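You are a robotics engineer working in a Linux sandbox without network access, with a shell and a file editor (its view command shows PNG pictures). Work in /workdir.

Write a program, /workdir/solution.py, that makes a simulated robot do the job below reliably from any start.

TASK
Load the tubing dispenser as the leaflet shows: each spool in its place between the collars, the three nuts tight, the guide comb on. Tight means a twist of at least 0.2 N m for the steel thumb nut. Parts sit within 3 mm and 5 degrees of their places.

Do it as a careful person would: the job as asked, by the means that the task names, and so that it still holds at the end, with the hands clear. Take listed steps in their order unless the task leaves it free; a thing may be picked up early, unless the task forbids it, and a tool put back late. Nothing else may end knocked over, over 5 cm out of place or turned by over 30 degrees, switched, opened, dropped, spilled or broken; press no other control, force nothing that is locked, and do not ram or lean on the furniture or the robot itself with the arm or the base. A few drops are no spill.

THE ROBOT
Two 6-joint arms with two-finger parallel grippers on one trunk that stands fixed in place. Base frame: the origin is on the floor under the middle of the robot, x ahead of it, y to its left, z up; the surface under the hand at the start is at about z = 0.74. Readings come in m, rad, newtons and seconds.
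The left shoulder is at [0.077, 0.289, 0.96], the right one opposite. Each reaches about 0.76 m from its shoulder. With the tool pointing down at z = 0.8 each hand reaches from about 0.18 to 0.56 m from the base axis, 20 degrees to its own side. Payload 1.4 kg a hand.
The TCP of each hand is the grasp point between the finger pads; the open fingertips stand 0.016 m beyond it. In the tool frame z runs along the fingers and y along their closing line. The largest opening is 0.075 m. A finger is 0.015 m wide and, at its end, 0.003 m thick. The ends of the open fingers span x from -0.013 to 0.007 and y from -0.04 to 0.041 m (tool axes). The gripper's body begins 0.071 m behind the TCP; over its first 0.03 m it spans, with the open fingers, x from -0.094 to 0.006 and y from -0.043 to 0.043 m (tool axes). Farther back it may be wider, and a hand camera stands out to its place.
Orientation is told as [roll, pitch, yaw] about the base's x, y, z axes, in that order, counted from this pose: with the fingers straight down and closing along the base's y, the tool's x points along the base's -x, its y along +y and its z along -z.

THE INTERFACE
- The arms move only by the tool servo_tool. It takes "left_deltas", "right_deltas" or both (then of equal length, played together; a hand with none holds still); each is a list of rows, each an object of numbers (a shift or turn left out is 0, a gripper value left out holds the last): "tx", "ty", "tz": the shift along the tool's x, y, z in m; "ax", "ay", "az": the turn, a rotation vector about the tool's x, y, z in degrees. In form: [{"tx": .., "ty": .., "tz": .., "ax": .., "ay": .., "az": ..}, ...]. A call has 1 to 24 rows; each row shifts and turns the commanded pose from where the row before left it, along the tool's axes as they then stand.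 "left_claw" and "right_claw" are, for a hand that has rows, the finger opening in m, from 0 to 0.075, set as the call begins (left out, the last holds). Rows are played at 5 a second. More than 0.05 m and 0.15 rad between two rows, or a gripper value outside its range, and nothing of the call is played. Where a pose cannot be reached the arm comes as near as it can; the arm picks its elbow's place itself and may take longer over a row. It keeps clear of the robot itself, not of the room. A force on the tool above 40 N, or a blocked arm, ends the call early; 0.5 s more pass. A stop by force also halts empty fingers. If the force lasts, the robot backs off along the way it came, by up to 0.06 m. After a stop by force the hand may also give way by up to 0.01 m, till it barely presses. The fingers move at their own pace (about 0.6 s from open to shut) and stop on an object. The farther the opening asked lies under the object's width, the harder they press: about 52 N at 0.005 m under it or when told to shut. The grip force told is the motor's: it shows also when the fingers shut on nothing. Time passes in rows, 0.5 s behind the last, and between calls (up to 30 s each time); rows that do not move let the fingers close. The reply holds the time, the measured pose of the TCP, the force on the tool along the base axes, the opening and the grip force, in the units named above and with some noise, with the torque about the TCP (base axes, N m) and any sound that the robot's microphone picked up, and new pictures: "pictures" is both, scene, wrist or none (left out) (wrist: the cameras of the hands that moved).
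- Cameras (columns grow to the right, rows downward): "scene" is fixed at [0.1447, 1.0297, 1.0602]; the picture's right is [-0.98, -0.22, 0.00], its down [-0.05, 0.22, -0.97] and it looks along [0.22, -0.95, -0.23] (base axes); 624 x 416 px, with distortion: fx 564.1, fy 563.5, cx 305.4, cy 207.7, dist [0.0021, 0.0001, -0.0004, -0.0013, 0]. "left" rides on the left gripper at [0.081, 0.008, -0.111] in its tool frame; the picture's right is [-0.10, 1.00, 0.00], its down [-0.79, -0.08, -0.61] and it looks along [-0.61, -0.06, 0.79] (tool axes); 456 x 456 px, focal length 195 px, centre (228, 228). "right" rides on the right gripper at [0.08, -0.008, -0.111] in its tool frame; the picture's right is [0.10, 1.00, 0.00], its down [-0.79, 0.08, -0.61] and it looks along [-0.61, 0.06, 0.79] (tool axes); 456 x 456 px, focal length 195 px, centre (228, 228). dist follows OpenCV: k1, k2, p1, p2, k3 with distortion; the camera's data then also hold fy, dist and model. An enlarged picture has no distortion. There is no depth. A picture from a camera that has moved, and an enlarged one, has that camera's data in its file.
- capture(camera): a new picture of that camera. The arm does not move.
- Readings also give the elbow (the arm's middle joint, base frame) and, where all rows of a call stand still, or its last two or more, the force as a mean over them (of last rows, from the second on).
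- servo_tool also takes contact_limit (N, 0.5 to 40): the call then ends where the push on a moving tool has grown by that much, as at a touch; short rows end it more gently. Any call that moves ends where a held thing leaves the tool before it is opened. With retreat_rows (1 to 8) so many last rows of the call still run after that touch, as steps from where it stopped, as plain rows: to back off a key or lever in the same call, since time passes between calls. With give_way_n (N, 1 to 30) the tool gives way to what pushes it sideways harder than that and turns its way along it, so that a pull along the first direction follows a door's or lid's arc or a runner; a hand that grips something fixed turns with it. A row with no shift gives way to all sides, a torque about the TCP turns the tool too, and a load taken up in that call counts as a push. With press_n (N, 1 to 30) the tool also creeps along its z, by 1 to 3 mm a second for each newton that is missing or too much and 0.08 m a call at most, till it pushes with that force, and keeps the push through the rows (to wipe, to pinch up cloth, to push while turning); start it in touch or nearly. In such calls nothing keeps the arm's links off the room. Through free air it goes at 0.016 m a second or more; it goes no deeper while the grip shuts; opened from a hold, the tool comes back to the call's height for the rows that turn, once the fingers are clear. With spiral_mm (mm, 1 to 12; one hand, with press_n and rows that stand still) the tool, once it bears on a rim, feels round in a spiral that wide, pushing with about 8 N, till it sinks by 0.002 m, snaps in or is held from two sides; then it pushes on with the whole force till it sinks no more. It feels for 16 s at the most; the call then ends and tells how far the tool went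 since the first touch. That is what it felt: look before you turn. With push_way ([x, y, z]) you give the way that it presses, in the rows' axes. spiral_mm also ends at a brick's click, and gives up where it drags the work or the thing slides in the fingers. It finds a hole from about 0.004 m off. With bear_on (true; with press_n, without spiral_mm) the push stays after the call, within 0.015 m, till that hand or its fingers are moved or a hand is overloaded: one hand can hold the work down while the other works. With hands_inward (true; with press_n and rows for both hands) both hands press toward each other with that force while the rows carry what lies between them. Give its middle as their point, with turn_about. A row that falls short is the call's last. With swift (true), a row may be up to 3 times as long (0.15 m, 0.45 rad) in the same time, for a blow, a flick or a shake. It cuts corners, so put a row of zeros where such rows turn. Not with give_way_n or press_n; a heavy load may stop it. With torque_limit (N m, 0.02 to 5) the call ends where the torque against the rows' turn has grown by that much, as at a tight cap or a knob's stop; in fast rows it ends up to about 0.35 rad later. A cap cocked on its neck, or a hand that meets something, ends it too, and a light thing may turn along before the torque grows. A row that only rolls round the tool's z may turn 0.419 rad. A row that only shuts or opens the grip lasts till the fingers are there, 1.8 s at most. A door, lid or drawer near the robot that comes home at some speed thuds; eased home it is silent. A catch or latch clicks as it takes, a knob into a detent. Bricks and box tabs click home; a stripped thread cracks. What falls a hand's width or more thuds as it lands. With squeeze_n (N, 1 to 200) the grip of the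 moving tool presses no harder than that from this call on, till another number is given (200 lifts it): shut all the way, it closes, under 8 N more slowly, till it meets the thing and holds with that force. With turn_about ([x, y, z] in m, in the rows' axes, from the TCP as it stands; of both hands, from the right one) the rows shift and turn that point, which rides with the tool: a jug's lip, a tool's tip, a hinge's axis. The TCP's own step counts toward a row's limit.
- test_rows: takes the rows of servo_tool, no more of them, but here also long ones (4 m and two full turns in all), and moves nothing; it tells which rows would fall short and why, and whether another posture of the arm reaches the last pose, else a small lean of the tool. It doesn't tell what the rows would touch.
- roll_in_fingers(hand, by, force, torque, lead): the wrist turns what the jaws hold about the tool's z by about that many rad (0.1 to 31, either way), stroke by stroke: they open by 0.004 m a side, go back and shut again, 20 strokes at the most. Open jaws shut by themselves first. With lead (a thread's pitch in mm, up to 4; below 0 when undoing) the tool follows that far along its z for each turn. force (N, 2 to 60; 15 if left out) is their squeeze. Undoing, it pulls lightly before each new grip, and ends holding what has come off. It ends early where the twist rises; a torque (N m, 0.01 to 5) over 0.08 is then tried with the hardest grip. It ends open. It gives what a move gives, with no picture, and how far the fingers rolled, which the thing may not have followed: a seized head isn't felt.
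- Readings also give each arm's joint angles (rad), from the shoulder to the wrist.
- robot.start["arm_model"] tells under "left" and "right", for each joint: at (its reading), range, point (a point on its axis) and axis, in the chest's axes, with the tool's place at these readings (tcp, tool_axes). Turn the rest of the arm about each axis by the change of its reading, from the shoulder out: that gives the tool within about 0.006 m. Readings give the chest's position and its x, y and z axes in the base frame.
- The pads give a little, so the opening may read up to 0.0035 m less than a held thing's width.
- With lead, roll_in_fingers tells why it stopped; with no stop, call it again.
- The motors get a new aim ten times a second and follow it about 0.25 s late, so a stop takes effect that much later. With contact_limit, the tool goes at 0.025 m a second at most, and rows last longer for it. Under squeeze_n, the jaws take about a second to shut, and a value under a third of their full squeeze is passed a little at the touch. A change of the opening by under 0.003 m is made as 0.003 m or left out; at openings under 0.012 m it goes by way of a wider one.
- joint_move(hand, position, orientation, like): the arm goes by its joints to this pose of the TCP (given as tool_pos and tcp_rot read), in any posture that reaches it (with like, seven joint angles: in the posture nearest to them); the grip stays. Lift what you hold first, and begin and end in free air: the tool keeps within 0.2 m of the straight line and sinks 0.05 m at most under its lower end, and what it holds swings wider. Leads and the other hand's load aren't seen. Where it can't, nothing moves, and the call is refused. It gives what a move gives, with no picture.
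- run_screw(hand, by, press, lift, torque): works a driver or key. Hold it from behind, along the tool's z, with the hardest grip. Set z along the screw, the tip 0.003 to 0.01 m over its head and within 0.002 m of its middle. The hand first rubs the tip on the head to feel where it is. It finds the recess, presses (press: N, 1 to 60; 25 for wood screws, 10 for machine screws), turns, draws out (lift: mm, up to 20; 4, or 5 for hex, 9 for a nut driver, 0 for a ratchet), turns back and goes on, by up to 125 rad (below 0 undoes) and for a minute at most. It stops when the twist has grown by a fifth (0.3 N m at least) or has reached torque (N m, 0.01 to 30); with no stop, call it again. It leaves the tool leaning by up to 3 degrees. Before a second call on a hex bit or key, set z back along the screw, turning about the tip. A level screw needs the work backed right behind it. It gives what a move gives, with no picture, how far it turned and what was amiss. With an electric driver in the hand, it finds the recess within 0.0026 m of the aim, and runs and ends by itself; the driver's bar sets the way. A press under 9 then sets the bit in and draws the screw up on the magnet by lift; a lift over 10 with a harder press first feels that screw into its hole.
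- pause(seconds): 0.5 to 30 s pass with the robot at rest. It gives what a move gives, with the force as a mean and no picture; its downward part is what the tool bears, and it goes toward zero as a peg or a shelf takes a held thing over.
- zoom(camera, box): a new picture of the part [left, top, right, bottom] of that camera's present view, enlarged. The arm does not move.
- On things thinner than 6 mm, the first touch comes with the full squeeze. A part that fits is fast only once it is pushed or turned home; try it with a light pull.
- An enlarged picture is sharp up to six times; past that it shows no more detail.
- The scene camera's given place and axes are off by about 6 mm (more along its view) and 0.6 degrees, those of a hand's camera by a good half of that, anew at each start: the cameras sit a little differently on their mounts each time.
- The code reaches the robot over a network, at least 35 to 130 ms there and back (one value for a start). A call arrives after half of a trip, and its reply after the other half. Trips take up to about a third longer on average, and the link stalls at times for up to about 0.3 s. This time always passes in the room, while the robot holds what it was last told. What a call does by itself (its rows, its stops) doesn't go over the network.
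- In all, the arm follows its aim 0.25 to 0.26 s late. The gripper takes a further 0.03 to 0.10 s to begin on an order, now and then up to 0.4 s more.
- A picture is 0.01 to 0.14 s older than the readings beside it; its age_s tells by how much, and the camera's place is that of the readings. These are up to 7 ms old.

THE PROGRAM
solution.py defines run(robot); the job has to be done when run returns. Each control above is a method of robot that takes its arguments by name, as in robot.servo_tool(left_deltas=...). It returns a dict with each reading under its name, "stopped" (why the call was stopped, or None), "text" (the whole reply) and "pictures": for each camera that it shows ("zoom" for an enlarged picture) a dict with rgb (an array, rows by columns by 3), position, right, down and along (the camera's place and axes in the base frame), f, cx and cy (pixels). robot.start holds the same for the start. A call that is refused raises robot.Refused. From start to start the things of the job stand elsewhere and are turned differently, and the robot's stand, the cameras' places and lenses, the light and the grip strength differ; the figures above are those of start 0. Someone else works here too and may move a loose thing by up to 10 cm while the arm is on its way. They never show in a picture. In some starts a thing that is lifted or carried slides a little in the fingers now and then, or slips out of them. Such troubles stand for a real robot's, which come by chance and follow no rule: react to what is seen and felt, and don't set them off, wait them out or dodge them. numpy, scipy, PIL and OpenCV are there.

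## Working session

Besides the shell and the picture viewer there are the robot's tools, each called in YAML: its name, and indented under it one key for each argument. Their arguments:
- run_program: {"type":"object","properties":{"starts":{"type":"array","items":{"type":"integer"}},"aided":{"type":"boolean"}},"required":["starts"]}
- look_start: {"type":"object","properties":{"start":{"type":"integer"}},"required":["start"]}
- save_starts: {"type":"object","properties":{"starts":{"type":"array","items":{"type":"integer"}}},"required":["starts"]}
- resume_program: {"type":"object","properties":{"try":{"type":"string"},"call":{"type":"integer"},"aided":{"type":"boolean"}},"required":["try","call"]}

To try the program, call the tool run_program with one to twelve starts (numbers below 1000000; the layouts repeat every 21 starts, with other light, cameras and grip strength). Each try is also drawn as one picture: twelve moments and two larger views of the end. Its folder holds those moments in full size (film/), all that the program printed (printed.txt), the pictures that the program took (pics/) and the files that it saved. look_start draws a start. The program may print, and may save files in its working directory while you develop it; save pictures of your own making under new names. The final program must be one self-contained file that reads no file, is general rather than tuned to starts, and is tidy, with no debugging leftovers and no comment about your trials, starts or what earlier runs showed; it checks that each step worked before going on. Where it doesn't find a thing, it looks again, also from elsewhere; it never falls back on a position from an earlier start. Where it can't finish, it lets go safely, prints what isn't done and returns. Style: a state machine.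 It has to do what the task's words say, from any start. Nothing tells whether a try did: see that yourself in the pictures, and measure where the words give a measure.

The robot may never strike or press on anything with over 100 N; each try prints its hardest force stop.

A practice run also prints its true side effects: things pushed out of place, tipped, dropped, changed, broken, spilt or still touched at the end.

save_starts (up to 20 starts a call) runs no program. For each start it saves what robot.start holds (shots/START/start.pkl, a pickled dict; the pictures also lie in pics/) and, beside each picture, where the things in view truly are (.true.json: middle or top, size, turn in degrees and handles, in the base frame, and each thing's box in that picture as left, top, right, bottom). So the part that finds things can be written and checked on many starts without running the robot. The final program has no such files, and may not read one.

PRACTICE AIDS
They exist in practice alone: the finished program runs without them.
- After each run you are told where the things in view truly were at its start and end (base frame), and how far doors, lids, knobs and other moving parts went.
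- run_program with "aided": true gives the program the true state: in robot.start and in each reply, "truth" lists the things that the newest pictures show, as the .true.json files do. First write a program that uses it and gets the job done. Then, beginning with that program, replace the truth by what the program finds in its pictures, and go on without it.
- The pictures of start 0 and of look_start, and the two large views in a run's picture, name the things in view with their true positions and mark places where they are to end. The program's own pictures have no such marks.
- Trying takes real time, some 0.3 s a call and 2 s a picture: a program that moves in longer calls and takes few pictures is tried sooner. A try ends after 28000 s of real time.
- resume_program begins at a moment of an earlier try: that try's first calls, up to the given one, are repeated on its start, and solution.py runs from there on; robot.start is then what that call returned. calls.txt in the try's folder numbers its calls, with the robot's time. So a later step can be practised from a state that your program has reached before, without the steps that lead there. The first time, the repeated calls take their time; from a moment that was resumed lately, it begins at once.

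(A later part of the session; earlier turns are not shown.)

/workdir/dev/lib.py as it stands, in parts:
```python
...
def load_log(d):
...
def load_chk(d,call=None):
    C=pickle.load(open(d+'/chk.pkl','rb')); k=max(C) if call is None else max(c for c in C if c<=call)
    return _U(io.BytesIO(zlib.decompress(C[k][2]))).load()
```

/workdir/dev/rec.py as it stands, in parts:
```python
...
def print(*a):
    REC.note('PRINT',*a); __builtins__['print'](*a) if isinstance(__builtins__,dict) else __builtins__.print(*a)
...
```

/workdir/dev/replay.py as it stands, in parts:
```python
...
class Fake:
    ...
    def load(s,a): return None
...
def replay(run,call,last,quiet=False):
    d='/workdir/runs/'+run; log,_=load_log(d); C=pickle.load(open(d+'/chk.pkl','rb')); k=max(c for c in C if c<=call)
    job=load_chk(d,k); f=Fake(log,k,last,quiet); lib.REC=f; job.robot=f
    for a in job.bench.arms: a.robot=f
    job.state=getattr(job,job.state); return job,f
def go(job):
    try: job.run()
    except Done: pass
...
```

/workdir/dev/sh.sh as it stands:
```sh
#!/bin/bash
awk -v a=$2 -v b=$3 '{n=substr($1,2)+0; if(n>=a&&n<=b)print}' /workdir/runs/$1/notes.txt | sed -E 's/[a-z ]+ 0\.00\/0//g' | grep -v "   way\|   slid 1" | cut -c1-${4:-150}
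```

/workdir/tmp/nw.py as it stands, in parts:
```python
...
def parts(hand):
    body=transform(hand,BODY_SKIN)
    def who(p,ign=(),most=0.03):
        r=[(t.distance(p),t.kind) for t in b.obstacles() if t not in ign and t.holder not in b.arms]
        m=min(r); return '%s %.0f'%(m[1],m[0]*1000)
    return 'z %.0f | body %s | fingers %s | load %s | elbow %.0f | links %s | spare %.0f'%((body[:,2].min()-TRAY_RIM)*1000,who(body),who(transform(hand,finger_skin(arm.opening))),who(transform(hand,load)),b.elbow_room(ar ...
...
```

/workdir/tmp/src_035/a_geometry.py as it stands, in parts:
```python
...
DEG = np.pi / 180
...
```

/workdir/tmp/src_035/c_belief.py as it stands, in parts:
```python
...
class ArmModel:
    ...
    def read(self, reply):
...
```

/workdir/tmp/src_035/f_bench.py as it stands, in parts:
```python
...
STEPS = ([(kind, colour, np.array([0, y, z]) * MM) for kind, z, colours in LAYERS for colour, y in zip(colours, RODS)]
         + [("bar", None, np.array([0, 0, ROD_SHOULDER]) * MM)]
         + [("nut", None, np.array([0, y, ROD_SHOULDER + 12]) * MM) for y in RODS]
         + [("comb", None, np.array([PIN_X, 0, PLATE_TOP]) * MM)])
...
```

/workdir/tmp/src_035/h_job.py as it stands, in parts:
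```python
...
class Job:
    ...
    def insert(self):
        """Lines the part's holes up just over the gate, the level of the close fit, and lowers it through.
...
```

```bash
cd /workdir; cat > tmp/z2.py <<'E'
import glob,re
rows=[]
for f in sorted(glob.glob('runs/0[23]*/notes.txt')):
    L=open(f).read().split('\n')
    for i,l in enumerate(L):
        if 'pulled' in l:
            m=l.split()
            try: a,b=float(m[2]),float(m[3])
            except: continue
            s=L[i-1].split()
            nxt=' '.join(x for x in L[i+1:i+9] if 'confirm nut' in x or 'SOUND' in x)[:40]
            rows.append((b,a,' '.join(s[2:]) if 'sunk' in L[i-1] else '',' '.join(m[4:]),f.split('/')[1],m[0],nxt))
rows.sort()
print(len(rows))
import numpy as np
b=np.array([r[0] for r in rows]); print(np.histogram(b,np.arange(-1,12,0.5)))
for r in rows:
    if r[0]>1.6: print(*r)
E
python tmp/z2.py
```

```text
144
(array([ 0,  1, 25, 64, 26, 14,  5,  2,  0,  1,  0,  0,  0,  0,  0,  1,  1,
        0,  0,  0,  0,  1,  0,  1,  0]), array([-1. , -0.5,  0. ,  0.5,  1. ,  1.5,  2. ,  2.5,  3. ,  3.5,  4. ,
        4.5,  5. ,  5.5,  6. ,  6.5,  7. ,  7.5,  8. ,  8.5,  9. ,  9.5,
       10. , 10.5, 11. , 11.5]))
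1.64 -1.2 -1.19 [ 0.6 -0.4] [1.5, -0.1, 0.8] [-0.1, -0.9, -7.7] 028_start12 [428] 
1.68 -0.77 -0.46 [0.2 0.6] [2.9, 0.7, 3.0] [0.7, -0.7, -8.9] 031_start1 [417] 
1.69 -1.61 -1.16 [-0.6 -0.9] [4.6, -2.5, 1.9] [-2.4, -0.8, -10.2] 032_start30 [426] [430]    confirm nut [85.5]
1.74 -1.55 -0.62 [ 0.9 -0.7] [6.0, 2.3, 1.0] [-0.1, -3.1, -9.2] 035_start54 [371] [375]    confirm nut [81.7]
1.77 -1.46 -1.04 [0.1 0.6] [4.1, 2.0, 0.5] [-0.9, -3.1, -8.6] 031_start16 [471] 
1.79 -1.95 -0.28 [-0.1 0. ] [5.0, 1.7, 1.5] [3.0, 1.6, -2.3] 027_start14 [409] 
1.8 -1.7 -1.98 [-0.4 -0.5] [0.9, 0.1, 3.7] [-0.8, 0.0, -6.2] 027_start14 [375] 
1.85 -1.99 -1.49 [-0.6 -0.7] [1.5, -1.0, 2.6] [-1.6, -1.0, -8.8] 032_start9 [477] [481]    confirm nut [87.3]
1.93 -1.48 -0.90 [-0.2 -0.2] [3.2, 4.6, 1.1] [-0.2, -1.7, -9.2] 031_start0 [350] 
1.94 -1.65 -0.97 [0.6 0.1] [-0.1, -1.8, 3.0] [-0.6, -3.9, -9.7] 035_start53 [404] [408]    confirm nut [91.1]
1.97 -0.89 -0.54 [-0.7 -0.4] [4.5, 2.7, 1.9] [1.0, -1.6, -8.0] 031_start1 [367] 
2.09 -0.46 -0.10 [-0.8 0.1] [5.3, 2.5, 1.9] [0.0, -0.1, -1.9] 032_start39 [488] [492]    confirm nut [25.4]
2.11 -2.17 -1.59 [-0.6 0.2] [2.1, 0.0, 4.2] [-0.4, -3.9, -7.7] 035_start50 [405] [409]    confirm nut [84.9]
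2.18 -0.54 -0.15 [0.1 0.1] [1.9, 0.2, 5.2] [0.0, -2.0, -7.5] 035_start43 [394] [398]    confirm nut [83.3]
2.26 -2.21 -1.54 [0.4 0.2] [-0.2, -2.0, 3.7] [1.0, -1.9, -7.3] 034_start18 [480] [484]    confirm nut [85.6]
2.45 -1.28 -1.13 [-0.3 -0. ] [1.2, 0.0, 3.7] [1.0, -1.0, -9.8] 034_start0 [367] [371]    confirm nut [90.4]
2.62 -1.61 -0.90 [ 0. -0.1] [3.2, 0.2, 0.8] [0.6, -0.1, -5.7] 032_start37 [442] [446]    confirm nut [64.8]
2.64 -2.25 -1.24 [-0.4 -0.2] [2.0, 1.7, 1.5] [1.3, -0.9, -7.5] 031_start2 [493] 
3.94 0.2 0.17 [-0.1 -1.1] [2.5, 0.8, 1.1] [-1.1, -1.4, -1.6] 035_start58 [534] [536] SOUND heard: thud [538]    confirm
6.88 0.11 0.70 [-0.5 -0.4] [6.6, 2.6, 0.4] [-3.2, -2.7, -1.1] 032_start30 [493] [495]    confirm nut [95.] [497]    conf
7.39 0.08 -0.82 [-1.9 -0.5] [1.5, -0.2, 4.2] [-1.8, -3.5, -1.1] 032_start30 [503] [505]    confirm nut [97.3] [507]    con
9.93 -1.44 -1.20 [-0.1 0.5] [4.3, 2.2, 0.0] [0.0, -0.3, -2.2] 027_start5 [386] 
10.98 -0.1 -0.56 [-0.9 -1.3] [2.2, 1.5, 0.1] [2.8, 3.1, -0.2] 032_start30 [459] [461]    confirm nut [86.5] [465]    con
15.64 0.37 0.32 [-1.4 -1.2] [3.7, 2.6, 0.2] [4.7, 6.3, 1.0] 032_start9 [508] [510]    confirm nut [98.1]
```

```bash
cd /workdir; for r in 035_start44 035_start50 035_start54 035_start58 035_start47 034_start18; do echo == $r; grep -n "does not get to its goal" runs/$r/notes.txt | cut -d: -f1 | head -1 | while read n; do sed -n "$((n-14)),${n}p" runs/$r/notes.txt | grep -v "   fit\|way" | cut -c1-130; done; done
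```

```text
== 035_start44
[392]    confirm white collar [85.3]
[392]    slid 1 [0.1 0.1]
[393]    land [0.7 2.5] high [-3.9]
[395]    land [-1.2 -2.1] high [4.2]
[397]    land [-1.7 -1. ] high [0.9]
[399]    land [-2.4 -2.7] high [11.3]
[401]    land [1.2 1.3] high [-5.4]
[403]    land [0.2 0.7] high [-5.8]
[405]    land [0.1 0.7] high [-0.2]
[406]    confirm white collar [82.3]
[406]    slid 1 [0.  0.1]
[407]    land [-1.4 -0.8] high [0.1]
[409]    land [-2.6 -3.2] high [13.1]
[409] PRINT Step 13: the right hand does not get to its goal.
== 035_start50
[278]    confirm white collar [24.3 86.9]
[280]    confirm white collar [94.5]
[281]    land [-4.4  0.8] high [7.4]
[283]    land [-5.  -0.2] high [7.1]
[285]    land [-4.7  0.3] high [6.8]
[287]    land [-3.1  0.6] high [6.6]
[289]    land [-2.9 -1.5] high [6.6]
[291]    land [-4.1 -0.4] high [6.6]
[293]    land [-3.5  1.5] high [6.7]
[295]    land [-4.9 -0.9] high [6.7]
[296] PRINT Step 14: the right hand does not get to its goal.
== 035_start54
[268]    land [-1.1  0.5] high [1.]
[268] == pick 13
[271]    confirm white collar [83.8]
[271]    slid 1 [0.3 0.4]
[271] == carry 13
[273]    confirm base [78.7]
[273] == insert 13
[274]    confirm white collar [83.2]
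[274]    slid 1 [0.2 0.1]
[275]    land [-1.7 -3. ] high [12.4]
[275] PRINT Step 14: the right hand does not get to its goal.
== 035_start58
[289]    land [-1.2 -1.7] high [5.1]
[291]    land [-0.7  0.6] high [-0.8]
[292]    sunk -3.29 [-0.8  0.4] [-1.0, -0.7, 2.9]
[293] == insert 12
[294]    confirm white collar [83.7]
[294]    slid 1 [0.1 0.1]
[295]    land [-0.1  1.6] high [-2.7]
[297]    land [0.5 0.7] high [0.3]
[298]    confirm white collar [82.3]
[298]    slid 1 [0.1 0.1]
[299]    land [1.5 0.6] high [-4.5]
[301]    land [-3.9 -2.6] high [13.4]
[301] PRINT Step 13: the right hand does not get to its goal.
== 035_start47
[214]    confirm base [77.4]
[214] == insert 7
[215]    confirm spacer [66.9]
[215]    slid 1 [0.1 0.8]
[216]    land [-0.5  0.8] high [0.6]
[217]    sunk -1.28 [-3.  -0.1] [-3.1, -1.2, 5.7]
[218] == insert 7
[219]    confirm spacer [71.5]
[219]    slid 1 [0.1 0.3]
[220]    land [-4.3 -2.2] high [12.5]
[220] PRINT Step 8: the right hand does not get to its goal.
== 034_start18
[61]    confirm brass collar [84.5]
[61]    slid 1 [0.  0.1]
[62]    land [-0.1  0.3] high [-0.9]
[63]    confirm brass collar [82.3]
[63]    slid 1 [0. 0.]
[64]    land [0.3 0.3] high [-0.5]
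[65]    sunk -3.19 [-0.1  0.5] [0.6, -0.6, 2.7]
[66] == insert 0
[67]    confirm brass collar [82.4]
[67]    slid 1 [0. 0.]
[68]    land [0.8 1.5] high [0.2]
[70]    land [-3.  -3.7] high [12.9]
[70] PRINT Step 1: the right hand does not get to its goal.
```

```bash
cd /workdir; cat > tmp/z3.py <<'E'
import sys; sys.path.insert(0,'/workdir/dev')
from lib import *
run=sys.argv[1]; log,notes=load_log('/workdir/runs/'+run)
np.set_printoptions(precision=1,suppress=True,linewidth=220)
N={n[0]:n for n in notes}
for c in range(int(sys.argv[2]),int(sys.argv[3])+1):
    n,kw,r=log[c]
    if n!='servo_tool': print(c,n); continue
    side='right' if 'right_deltas' in kw else 'left'
    print(c,len(kw[side+'_deltas']),'t %.1f'%r['clock'],np.array(r[side+'_tool_pos'])*1000,r[side+'_force'],r['stopped'], '|', [l for l in r['text'].split('\n') if not l.startswith(('left','right','clock','chest'))][:2])
    if c in N:
        _,nm,q,got,aim,pull,travel,*_=N[c]; print('     q',q/DEG,'miss',(got-q)*1000,'lead',(aim-got)*1000,'pull',pull,'travel',travel*1000)
E
python tmp/z3.py 035_start44 393 409; python tmp/z3.py 035_start54 272 276
```

```text
393 4 t 562.1 [531.4 106.3 895.9] [-2.8, -1.7, -0.1] None | []
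     q [41.4 51.4 59.2 21.8 91.8  0.1] miss [ -3.3  -5.2  24.  -16.4  -2.9   0.5] lead [ -1.1  22.  -17.5   4.7  -5.    6.4] pull [-1.  1.  1. -1. -1.  1.] travel [ -2.3  11.8  26.7 -35.8  -3.9   4.5]
394 4 t 563.7 [529.9 109.9 910.3] [2.2, 2.3, -0.1] None | []
     q [41.6 51.  57.2 24.3 91.9  0.1] miss [ -0.1  -3.6  14.1 -11.9  -0.4   5. ] lead [  4.5 -18.7 -25.6  20.8   8.4   1.4] pull [ 1.  -1.  -1.   1.   1.   0.9] travel [  6.8  -1.8 -59.8  59.3   4.5   0. ]
395 3 t 564.9 [531.3 112.7 904.1] [0.0, -1.0, 0.1] None | []
     q [41.7 51.6 58.6 22.3 92.   0.1] miss [ 0.1 -4.5  3.2 -9.2 -0.5  3.2] lead [ 4.3 21.3  3.3 -2.5  8.6 -9.1] pull [ 1.  1.  1. -1.  1. -1.] travel [  2.4  14.1  10.  -23.4   2.4  -5.2]
396 3 t 566.2 [531.9 106.9 908.9] [1.8, 1.2, -1.3] None | []
     q [41.6 50.9 57.2 24.3 92.   0. ] miss [-3.9  3.8  5.3 -0.9  5.2 -2.7] lead [ -0.5 -26.  -16.8   9.8   3.4  -3.2] pull [-1.  -1.  -1.   1.   1.1 -1. ] travel [ -1.8  -7.6 -27.6  44.2   0.   -4.3]
397 3 t 567.4 [533.5 109.9 900.7] [-0.8, -1.6, -0.7] None | []
     q [41.4 51.4 59.2 21.8 91.9  0.1] miss [ 0.6  3.  -5.3 -4.4  2.8 -1.4] lead [ -1.1  13.8  11.8  -7.2 -10.8   8.3] pull [-0.1  1.   1.  -1.  -1.   1. ] travel [  0.    5.4  30.7 -42.9  -7.    3.4]
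398 3 t 568.7 [531.3 107.9 913.3] [2.3, 2.4, -0.5] None | []
     q [41.4 50.9 57.2 24.3 91.9  0. ] miss [-1.  -1.4 -0.8  7.1  1.   2.3] lead [ -0.1 -20.9 -10.7   1.9  -9.    4.6] pull [-0.3 -1.  -1.   1.  -1.   1. ] travel [  0.  -12.  -30.9  48.   -3.8   0.6]
399 4 t 570.1 [532.7 113.1 912.1] [-0.7, -2.5, 8.4] None | []
     q [41.4 51.3 59.6 21.5 91.9  0.1] miss [  3.9  -5.7 -28.1  13.4   0.   -1.6] lead [  0.5  22.5  34.6 -25.   -9.   -4.3] pull [ 1.   1.   1.  -1.  -1.1 -1. ] travel [  1.    7.3  44.  -54.7   0.   -1.4]
400 3 t 571.4 [530.8 108.3 911.1] [-2.2, -1.4, 0.2] None | []
     q [41.6 51.  57.2 24.3 91.9  0. ] miss [-2.8  1.   0.7  5.5 -1.3  1.5] lead [ -1.6  15.8 -12.2   3.4  -6.6   5.4] pull [-1.  1. -1.  1. -1.  1.] travel [ -1.6   0.6 -15.2  34.1  -0.8   0.5]
401 4 t 572.8 [531.3 107.5 895.6] [3.5, 2.4, 0.2] None | []
     q [41.4 51.  60.9 20.5 92.   0.1] miss [ -0.1  -1.5   9.3 -11.8   1.1  -3.4] lead [ -1.4 -20.7  -2.8   0.1   6.9  -2.5] pull [-0.4 -1.   1.  -1.   1.  -1. ] travel [  0.   -0.9  64.  -70.7   2.9  -0.6]
402 4 t 574.3 [531.7 109.5 912.1] [-4.3, -4.1, -0.6] None | []
     q [41.4 51.  57.1 24.3 92.   0. ] miss [ 0.6  1.1  0.6 -1.7 -3.5  1.8] lead [ -2.   15.7 -12.1  10.6  -4.4   5.1] pull [-0.3  1.  -1.   1.  -1.   1. ] travel [  0.    1.6 -74.   76.9  -0.6   2.3]
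403 4 t 575.7 [532.5 107.8 894. ] [-0.3, -0.7, 0.2] None | []
     q [41.4 51.1 60.2 21.  92.   0.1] miss [-1.2  9.8 -3.6 -3.4  2.  -3.4] lead [-0.9  7.  10.1 -8.3  6.1 -2.5] pull [-0.5  1.   1.  -1.   1.  -1. ] travel [  0.    1.6  53.4 -54.6   3.4  -0.7]
404 4 t 577.2 [533.8 109.  913.8] [2.0, 1.1, -1.0] None | []
     q [41.4 51.  57.1 24.2 92.   0. ] miss [-1.5  2.1 -4.7 -2.5 -3.7 -0.2] lead [  0.6 -24.4  -6.8  11.4  -4.2   7.1] pull [-0.2 -1.  -1.   1.  -1.   1. ] travel [  0.  -12.5 -50.4  59.5  -1.4   2.2]
405 4 t 578.6 [530.7 110.  900.9] [2.2, 2.1, -0.3] None | []
     q [41.6 51.  59.8 21.5 92.   0. ] miss [ 0.1  1.4 -1.3 -2.1  0.4  2.3] lead [  4.3 -23.7   7.8  -9.5   7.6   4.6] pull [ 1. -1.  1. -1.  1.  1.] travel [  5.2  -1.3  51.3 -45.9   3.5   0.7]
406 zoom
407 3 t 580.1 [531.2 112.1 899.9] [-3.1, -2.0, 0.1] None | []
     q [41.7 51.4 59.1 22.  92.   0.1] miss [ -0.9  13.2 -25.8  16.7  -3.7  -4. ] lead [ 5.3  3.6 14.3 -7.8 -4.3 -1.9] pull [ 1.  1. -1.  1. -1. -1.] travel [  2.2   6.  -11.3  11.1  -0.6  -1.9]
408 3 t 581.4 [532.  113.2 916.6] [3.5, 2.1, -0.5] None | []
     q [41.7 51.  57.1 24.4 91.9  0. ] miss [  0.6   7.3 -22.3   7.1   2.1   2.6] lead [  3.8 -29.6  10.8   1.9   5.9   4.3] pull [ 1. -1. -1.  1.  1.  1.] travel [  0.6 -21.8  -9.5  25.3   2.1   3.4]
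409 4 t 582.8 [532.5 113.7 914.3] [2.1, 1.0, 1.5] None | []
     q [41.7 51.2 59.4 21.8 92.   0.1] miss [  0.7 -12.2 -14.1  -1.2   1.3  -1.3] lead [  3.1 -10.1  20.6 -10.5   4.6  -4.7] pull [ 0.9 -1.   1.  -1.   0.7 -1. ] travel [  0.   -3.2  63.3 -52.9   0.   -1.8]
272 17 t 427.2 [487.8  70.1 927. ] [0.5, -0.1, 0.1] None | []
     q [40.6 45.7 58.1 41.  88.8 -1.4] miss [  0.1   1.1 -15.4   6.8  -3.5  -3.2] lead [  4.3 -22.4  22.  -18.3  -4.5  -2.7] pull [ 1. -1.  1. -1. -1. -1.] travel [703.9 -82.2  87.4 -83.4 -27.9 -19.9]
273 zoom
274 zoom
275 6 t 430.0 [490.6  67.7 905.1] [-4.3, -2.1, 5.6] None | []
     q [40.3 46.3 63.8 35.  88.9 -1.4] miss [ -0.3  -9.8 -24.5  16.4   0.8   4.7] lead [ -4.1  25.7  31.  -28.    7.2   2.2] pull [-1.  1.  1. -1.  1.  1.] travel [  -5.1    9.1  115.  -112.6    5.1    4.4]
276 3 t 431.3 [490.3  66.9 921.9] [0.3, -0.3, -1.2] None | []
     q [40.3 45.4 59.3 39.2 88.9 -1.1] miss [-0.5 -1.1 -2.6  6.3  0.9  0. ] lead [ -3.6 -20.2  -8.8   2.7   6.4   2.2] pull [-0.9 -1.  -1.   1.   0.9  0.3] travel [  0.   -5.4 -53.4  57.4   0.    0. ]
```

```bash
cd /workdir; python tmp/z3.py 035_start50 279 285; dev/sh.sh 035_start50 274 312 130 | grep -v "   fit"; grep -n "PRINT" runs/035_start43/notes.txt
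```

```text
279 5 t 405.3 [ 542.  -330.1  777.9] [-2.5, 0.7, 0.7] None | []
     q [-3.6 41.7 98.5  9.2 89.2 -3.1] miss [-0.4  1.8 -3.   3.4 -2.3 -1.5] lead [-4.  13.  -8.   5.9 -5.7 -4.4] pull [-1.  1. -1.  1. -1. -1.] travel [-47.6  77.8 -94.9   3.3 -13.4 -30.6]
280 zoom
281 4 t 406.8 [ 546.6 -331.5  771.3] [-1.0, -0.1, 2.1] None | []
     q [-3.8 43.7 98.7  7.1 88.8 -3.6] miss [ -1.2 -14.4  -1.5  -2.7  -1.3   1.4] lead [-3.2 29.3  8.5 -8.6 -6.7 -7.3] pull [-1.  1.  1. -1. -1. -1.] travel [ -2.9  33.9   5.6 -40.1  -5.3  -6.5]
282 3 t 408.0 [ 542.8 -329.4  775.6] [0.9, -0.6, -2.2] None | []
     q [-3.6 42.  98.3  9.2 88.8 -3.6] miss [ 1.8  4.6 -2.7  0.3  3.  -2.5] lead [  2.6 -23.4  -8.3   9.    5.   -3.4] pull [ 1. -1. -1.  1.  1. -1.] travel [  3.7 -16.3  -5.2  39.4   0.8  -1.4]
283 4 t 409.3 [ 547.  -327.2  770.9] [-0.2, 0.0, 4.4] None | []
     q [-3.4 43.8 99.3  6.5 88.8 -3.5] miss [  1.  -15.1 -10.5   3.5  -0.3   2.2] lead [  3.4  30.   17.5 -14.8  -7.7   4.7] pull [ 1.  1.  1. -1. -1.  1.] travel [  2.7  27.1  20.7 -48.1  -2.    3.9]
284 3 t 410.5 [ 542.2 -328.8  775.4] [-1.3, -0.5, -2.0] None | []
     q [-3.4 41.9 98.3  9.3 88.8 -3.5] miss [-3.6  4.2 -0.8 -0.9 -5.  -4. ] lead [ -0.8 -23.  -10.2  10.2  -2.7  -1.9] pull [-1. -1. -1.  1. -1. -1.] travel [ -1.5 -17.2  -6.8  44.8   0.   -2. ]
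285 4 t 411.8 [ 546.4 -329.8  770.6] [-0.8, 0.8, 5.0] None | []
     q [-3.6 43.7 99.9  6.  88.8 -3.5] miss [ -0.1 -16.3 -11.5  -0.3  -0.3   0.2] lead [ -0.7  31.1  18.5 -11.    8.3   6.7] pull [-0.2  1.   1.  -1.   1.   1. ] travel [  0.   26.1  29.1 -55.8   5.4   3.7]
[274] == check 12
[275]    confirm white collar [84.]
[275] == choose 13
[275] == approach 13 white collar right tilt 30 merit 1.14 seat  lean 0 0.00
[278]    confirm white collar [24.3 86.9]
[280]    confirm white collar [94.5]
[281]    land [-4.4  0.8] high [7.4]
[283]    land [-5.  -0.2] high [7.1]
[285]    land [-4.7  0.3] high [6.8]
[287]    land [-3.1  0.6] high [6.6]
[289]    land [-2.9 -1.5] high [6.6]
[291]    land [-4.1 -0.4] high [6.6]
[293]    land [-3.5  1.5] high [6.7]
[295]    land [-4.9 -0.9] high [6.7]
[296] PRINT Step 14: the right hand does not get to its goal.
[296] == recover 13
[298] == search 13
[300] == choose 13
[300] == approach 13 white collar right tilt 45 merit 0.86 seat  lean 0 0.00
[303]    confirm white collar [80.7]
[305]    confirm white collar [84.6]
[306]    land [-0.4  0.9] high [0.9]
[306] == pick 13
[309]    confirm white collar [84.3]
[309] == carry 13
[311]    confirm base [72.7]
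[311] == insert 13
[312]    confirm white collar [72.7]
640:[447] PRINT Step 20: the left arm was stopped in row 23 (left hand): the held thing left the tool; the commanded pose is now the measured one.
756:[579] PRINT Step 20: the fingers did not get the nut.
857:[667] PRINT The dispenser is loaded.
```

```bash
cd /workdir; cat > tmp/z4.py <<'E'
import sys; sys.path.insert(0,'/workdir/dev')
from replay import *
import lib, collections
_t=lib.tubing_colour
for run in sys.argv[1:]:
    d='/workdir/runs/'+run
    C=pickle.load(open(d+'/chk.pkl','rb'))
    last=max(c for c in C if C[c][1]<=12)
    fin=load_chk(d); want={fin.bench.parts.index(p):STEPS[i][1] for i,p in enumerate(fin.placed)}
    out=[]
    ks=sorted(c for c in C if c<=last)
    for a,b in zip(ks,ks[1:]):
        job,f=replay(run,a,b,True)
        def t(view,spool,others):
            r=_t(view,spool,others)
            where='hand' if spool.holder in job.bench.arms else 'base' if spool.holder else 'near' if job.plan and job.plan.part is spool else 'far'
            out.append((where,want.get(job.bench.parts.index(spool)),r,f.k)); return r
        lib.tubing_colour=t
        try: go(job)
        except Exception as e: pass
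    print(run,dict(collections.Counter((w,'none' if r is None else 'ok' if r==c else 'WRONG') for w,c,r,k in out)))
    print('   ',[(w,c,r,k) for w,c,r,k in out if r is not None and r!=c],[(w,c,k) for w,c,r,k in out if r is None and w in('near','hand')],flush=True)
E
(timeout 550 python tmp/z4.py 035_start43 035_start44 035_start46 035_start47 035_start48 > tmp/z4a.txt 2>&1 &) ; timeout 550 python tmp/z4.py 035_start50 035_start52 035_start53 035_start54 035_start55 035_start58 > tmp/z4b.txt 2>&1; cat tmp/z4a.txt tmp/z4b.txt
```

```text
035_start43 {('far', 'ok'): 18, ('near', 'ok'): 12, ('far', 'none'): 10, ('hand', 'ok'): 18, ('base', 'ok'): 43, ('base', 'none'): 12}
    [] []
Step 13: the white collar does not go on.
Step 13: the right hand does not get to its goal.
035_start44 {('far', 'ok'): 27, ('far', 'none'): 9, ('near', 'ok'): 12, ('hand', 'ok'): 23, ('base', 'ok'): 47, ('base', 'none'): 27}
    [] []
Step 7: the spacer is not where it was.
035_start46 {('far', 'ok'): 35, ('far', 'none'): 7, ('near', 'ok'): 12, ('hand', 'ok'): 18, ('base', 'ok'): 39, ('base', 'none'): 8}
    [] []
Step 8: the spacer is not where it was.
Step 8: the right hand does not get to its goal.
Step 8: the spacer is not where it was.
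035_start47 {('far', 'ok'): 19, ('far', 'WRONG'): 1, ('far', 'none'): 4, ('near', 'ok'): 13, ('hand', 'ok'): 20, ('base', 'ok'): 32, ('base', 'none'): 15}
    [('far', 'black', 'orange', 34)] []
035_start48 {('far', 'ok'): 18, ('far', 'none'): 7, ('near', 'ok'): 13, ('hand', 'ok'): 18, ('base', 'ok'): 42, ('base', 'none'): 8}
    [] []
035_start50 {('far', 'ok'): 28, ('far', 'none'): 9, ('near', 'ok'): 12, ('hand', 'ok'): 18, ('base', 'ok'): 37, ('base', 'none'): 9}
    [] []
035_start52 {('far', 'ok'): 38, ('far', 'none'): 8, ('near', 'ok'): 16, ('hand', 'ok'): 21, ('base', 'ok'): 41, ('base', 'none'): 9}
    [] []
035_start53 {('far', 'ok'): 25, ('near', 'ok'): 12, ('far', 'none'): 9, ('hand', 'ok'): 18, ('base', 'ok'): 32, ('base', 'none'): 11}
    [] []
035_start54 {('far', 'ok'): 24, ('far', 'none'): 9, ('near', 'ok'): 12, ('hand', 'ok'): 18, ('base', 'ok'): 40, ('base', 'none'): 7}
    [] []
035_start55 {('far', 'none'): 11, ('far', 'ok'): 24, ('near', 'ok'): 12, ('hand', 'ok'): 25, ('base', 'ok'): 42, ('base', 'none'): 10}
    [] []
```

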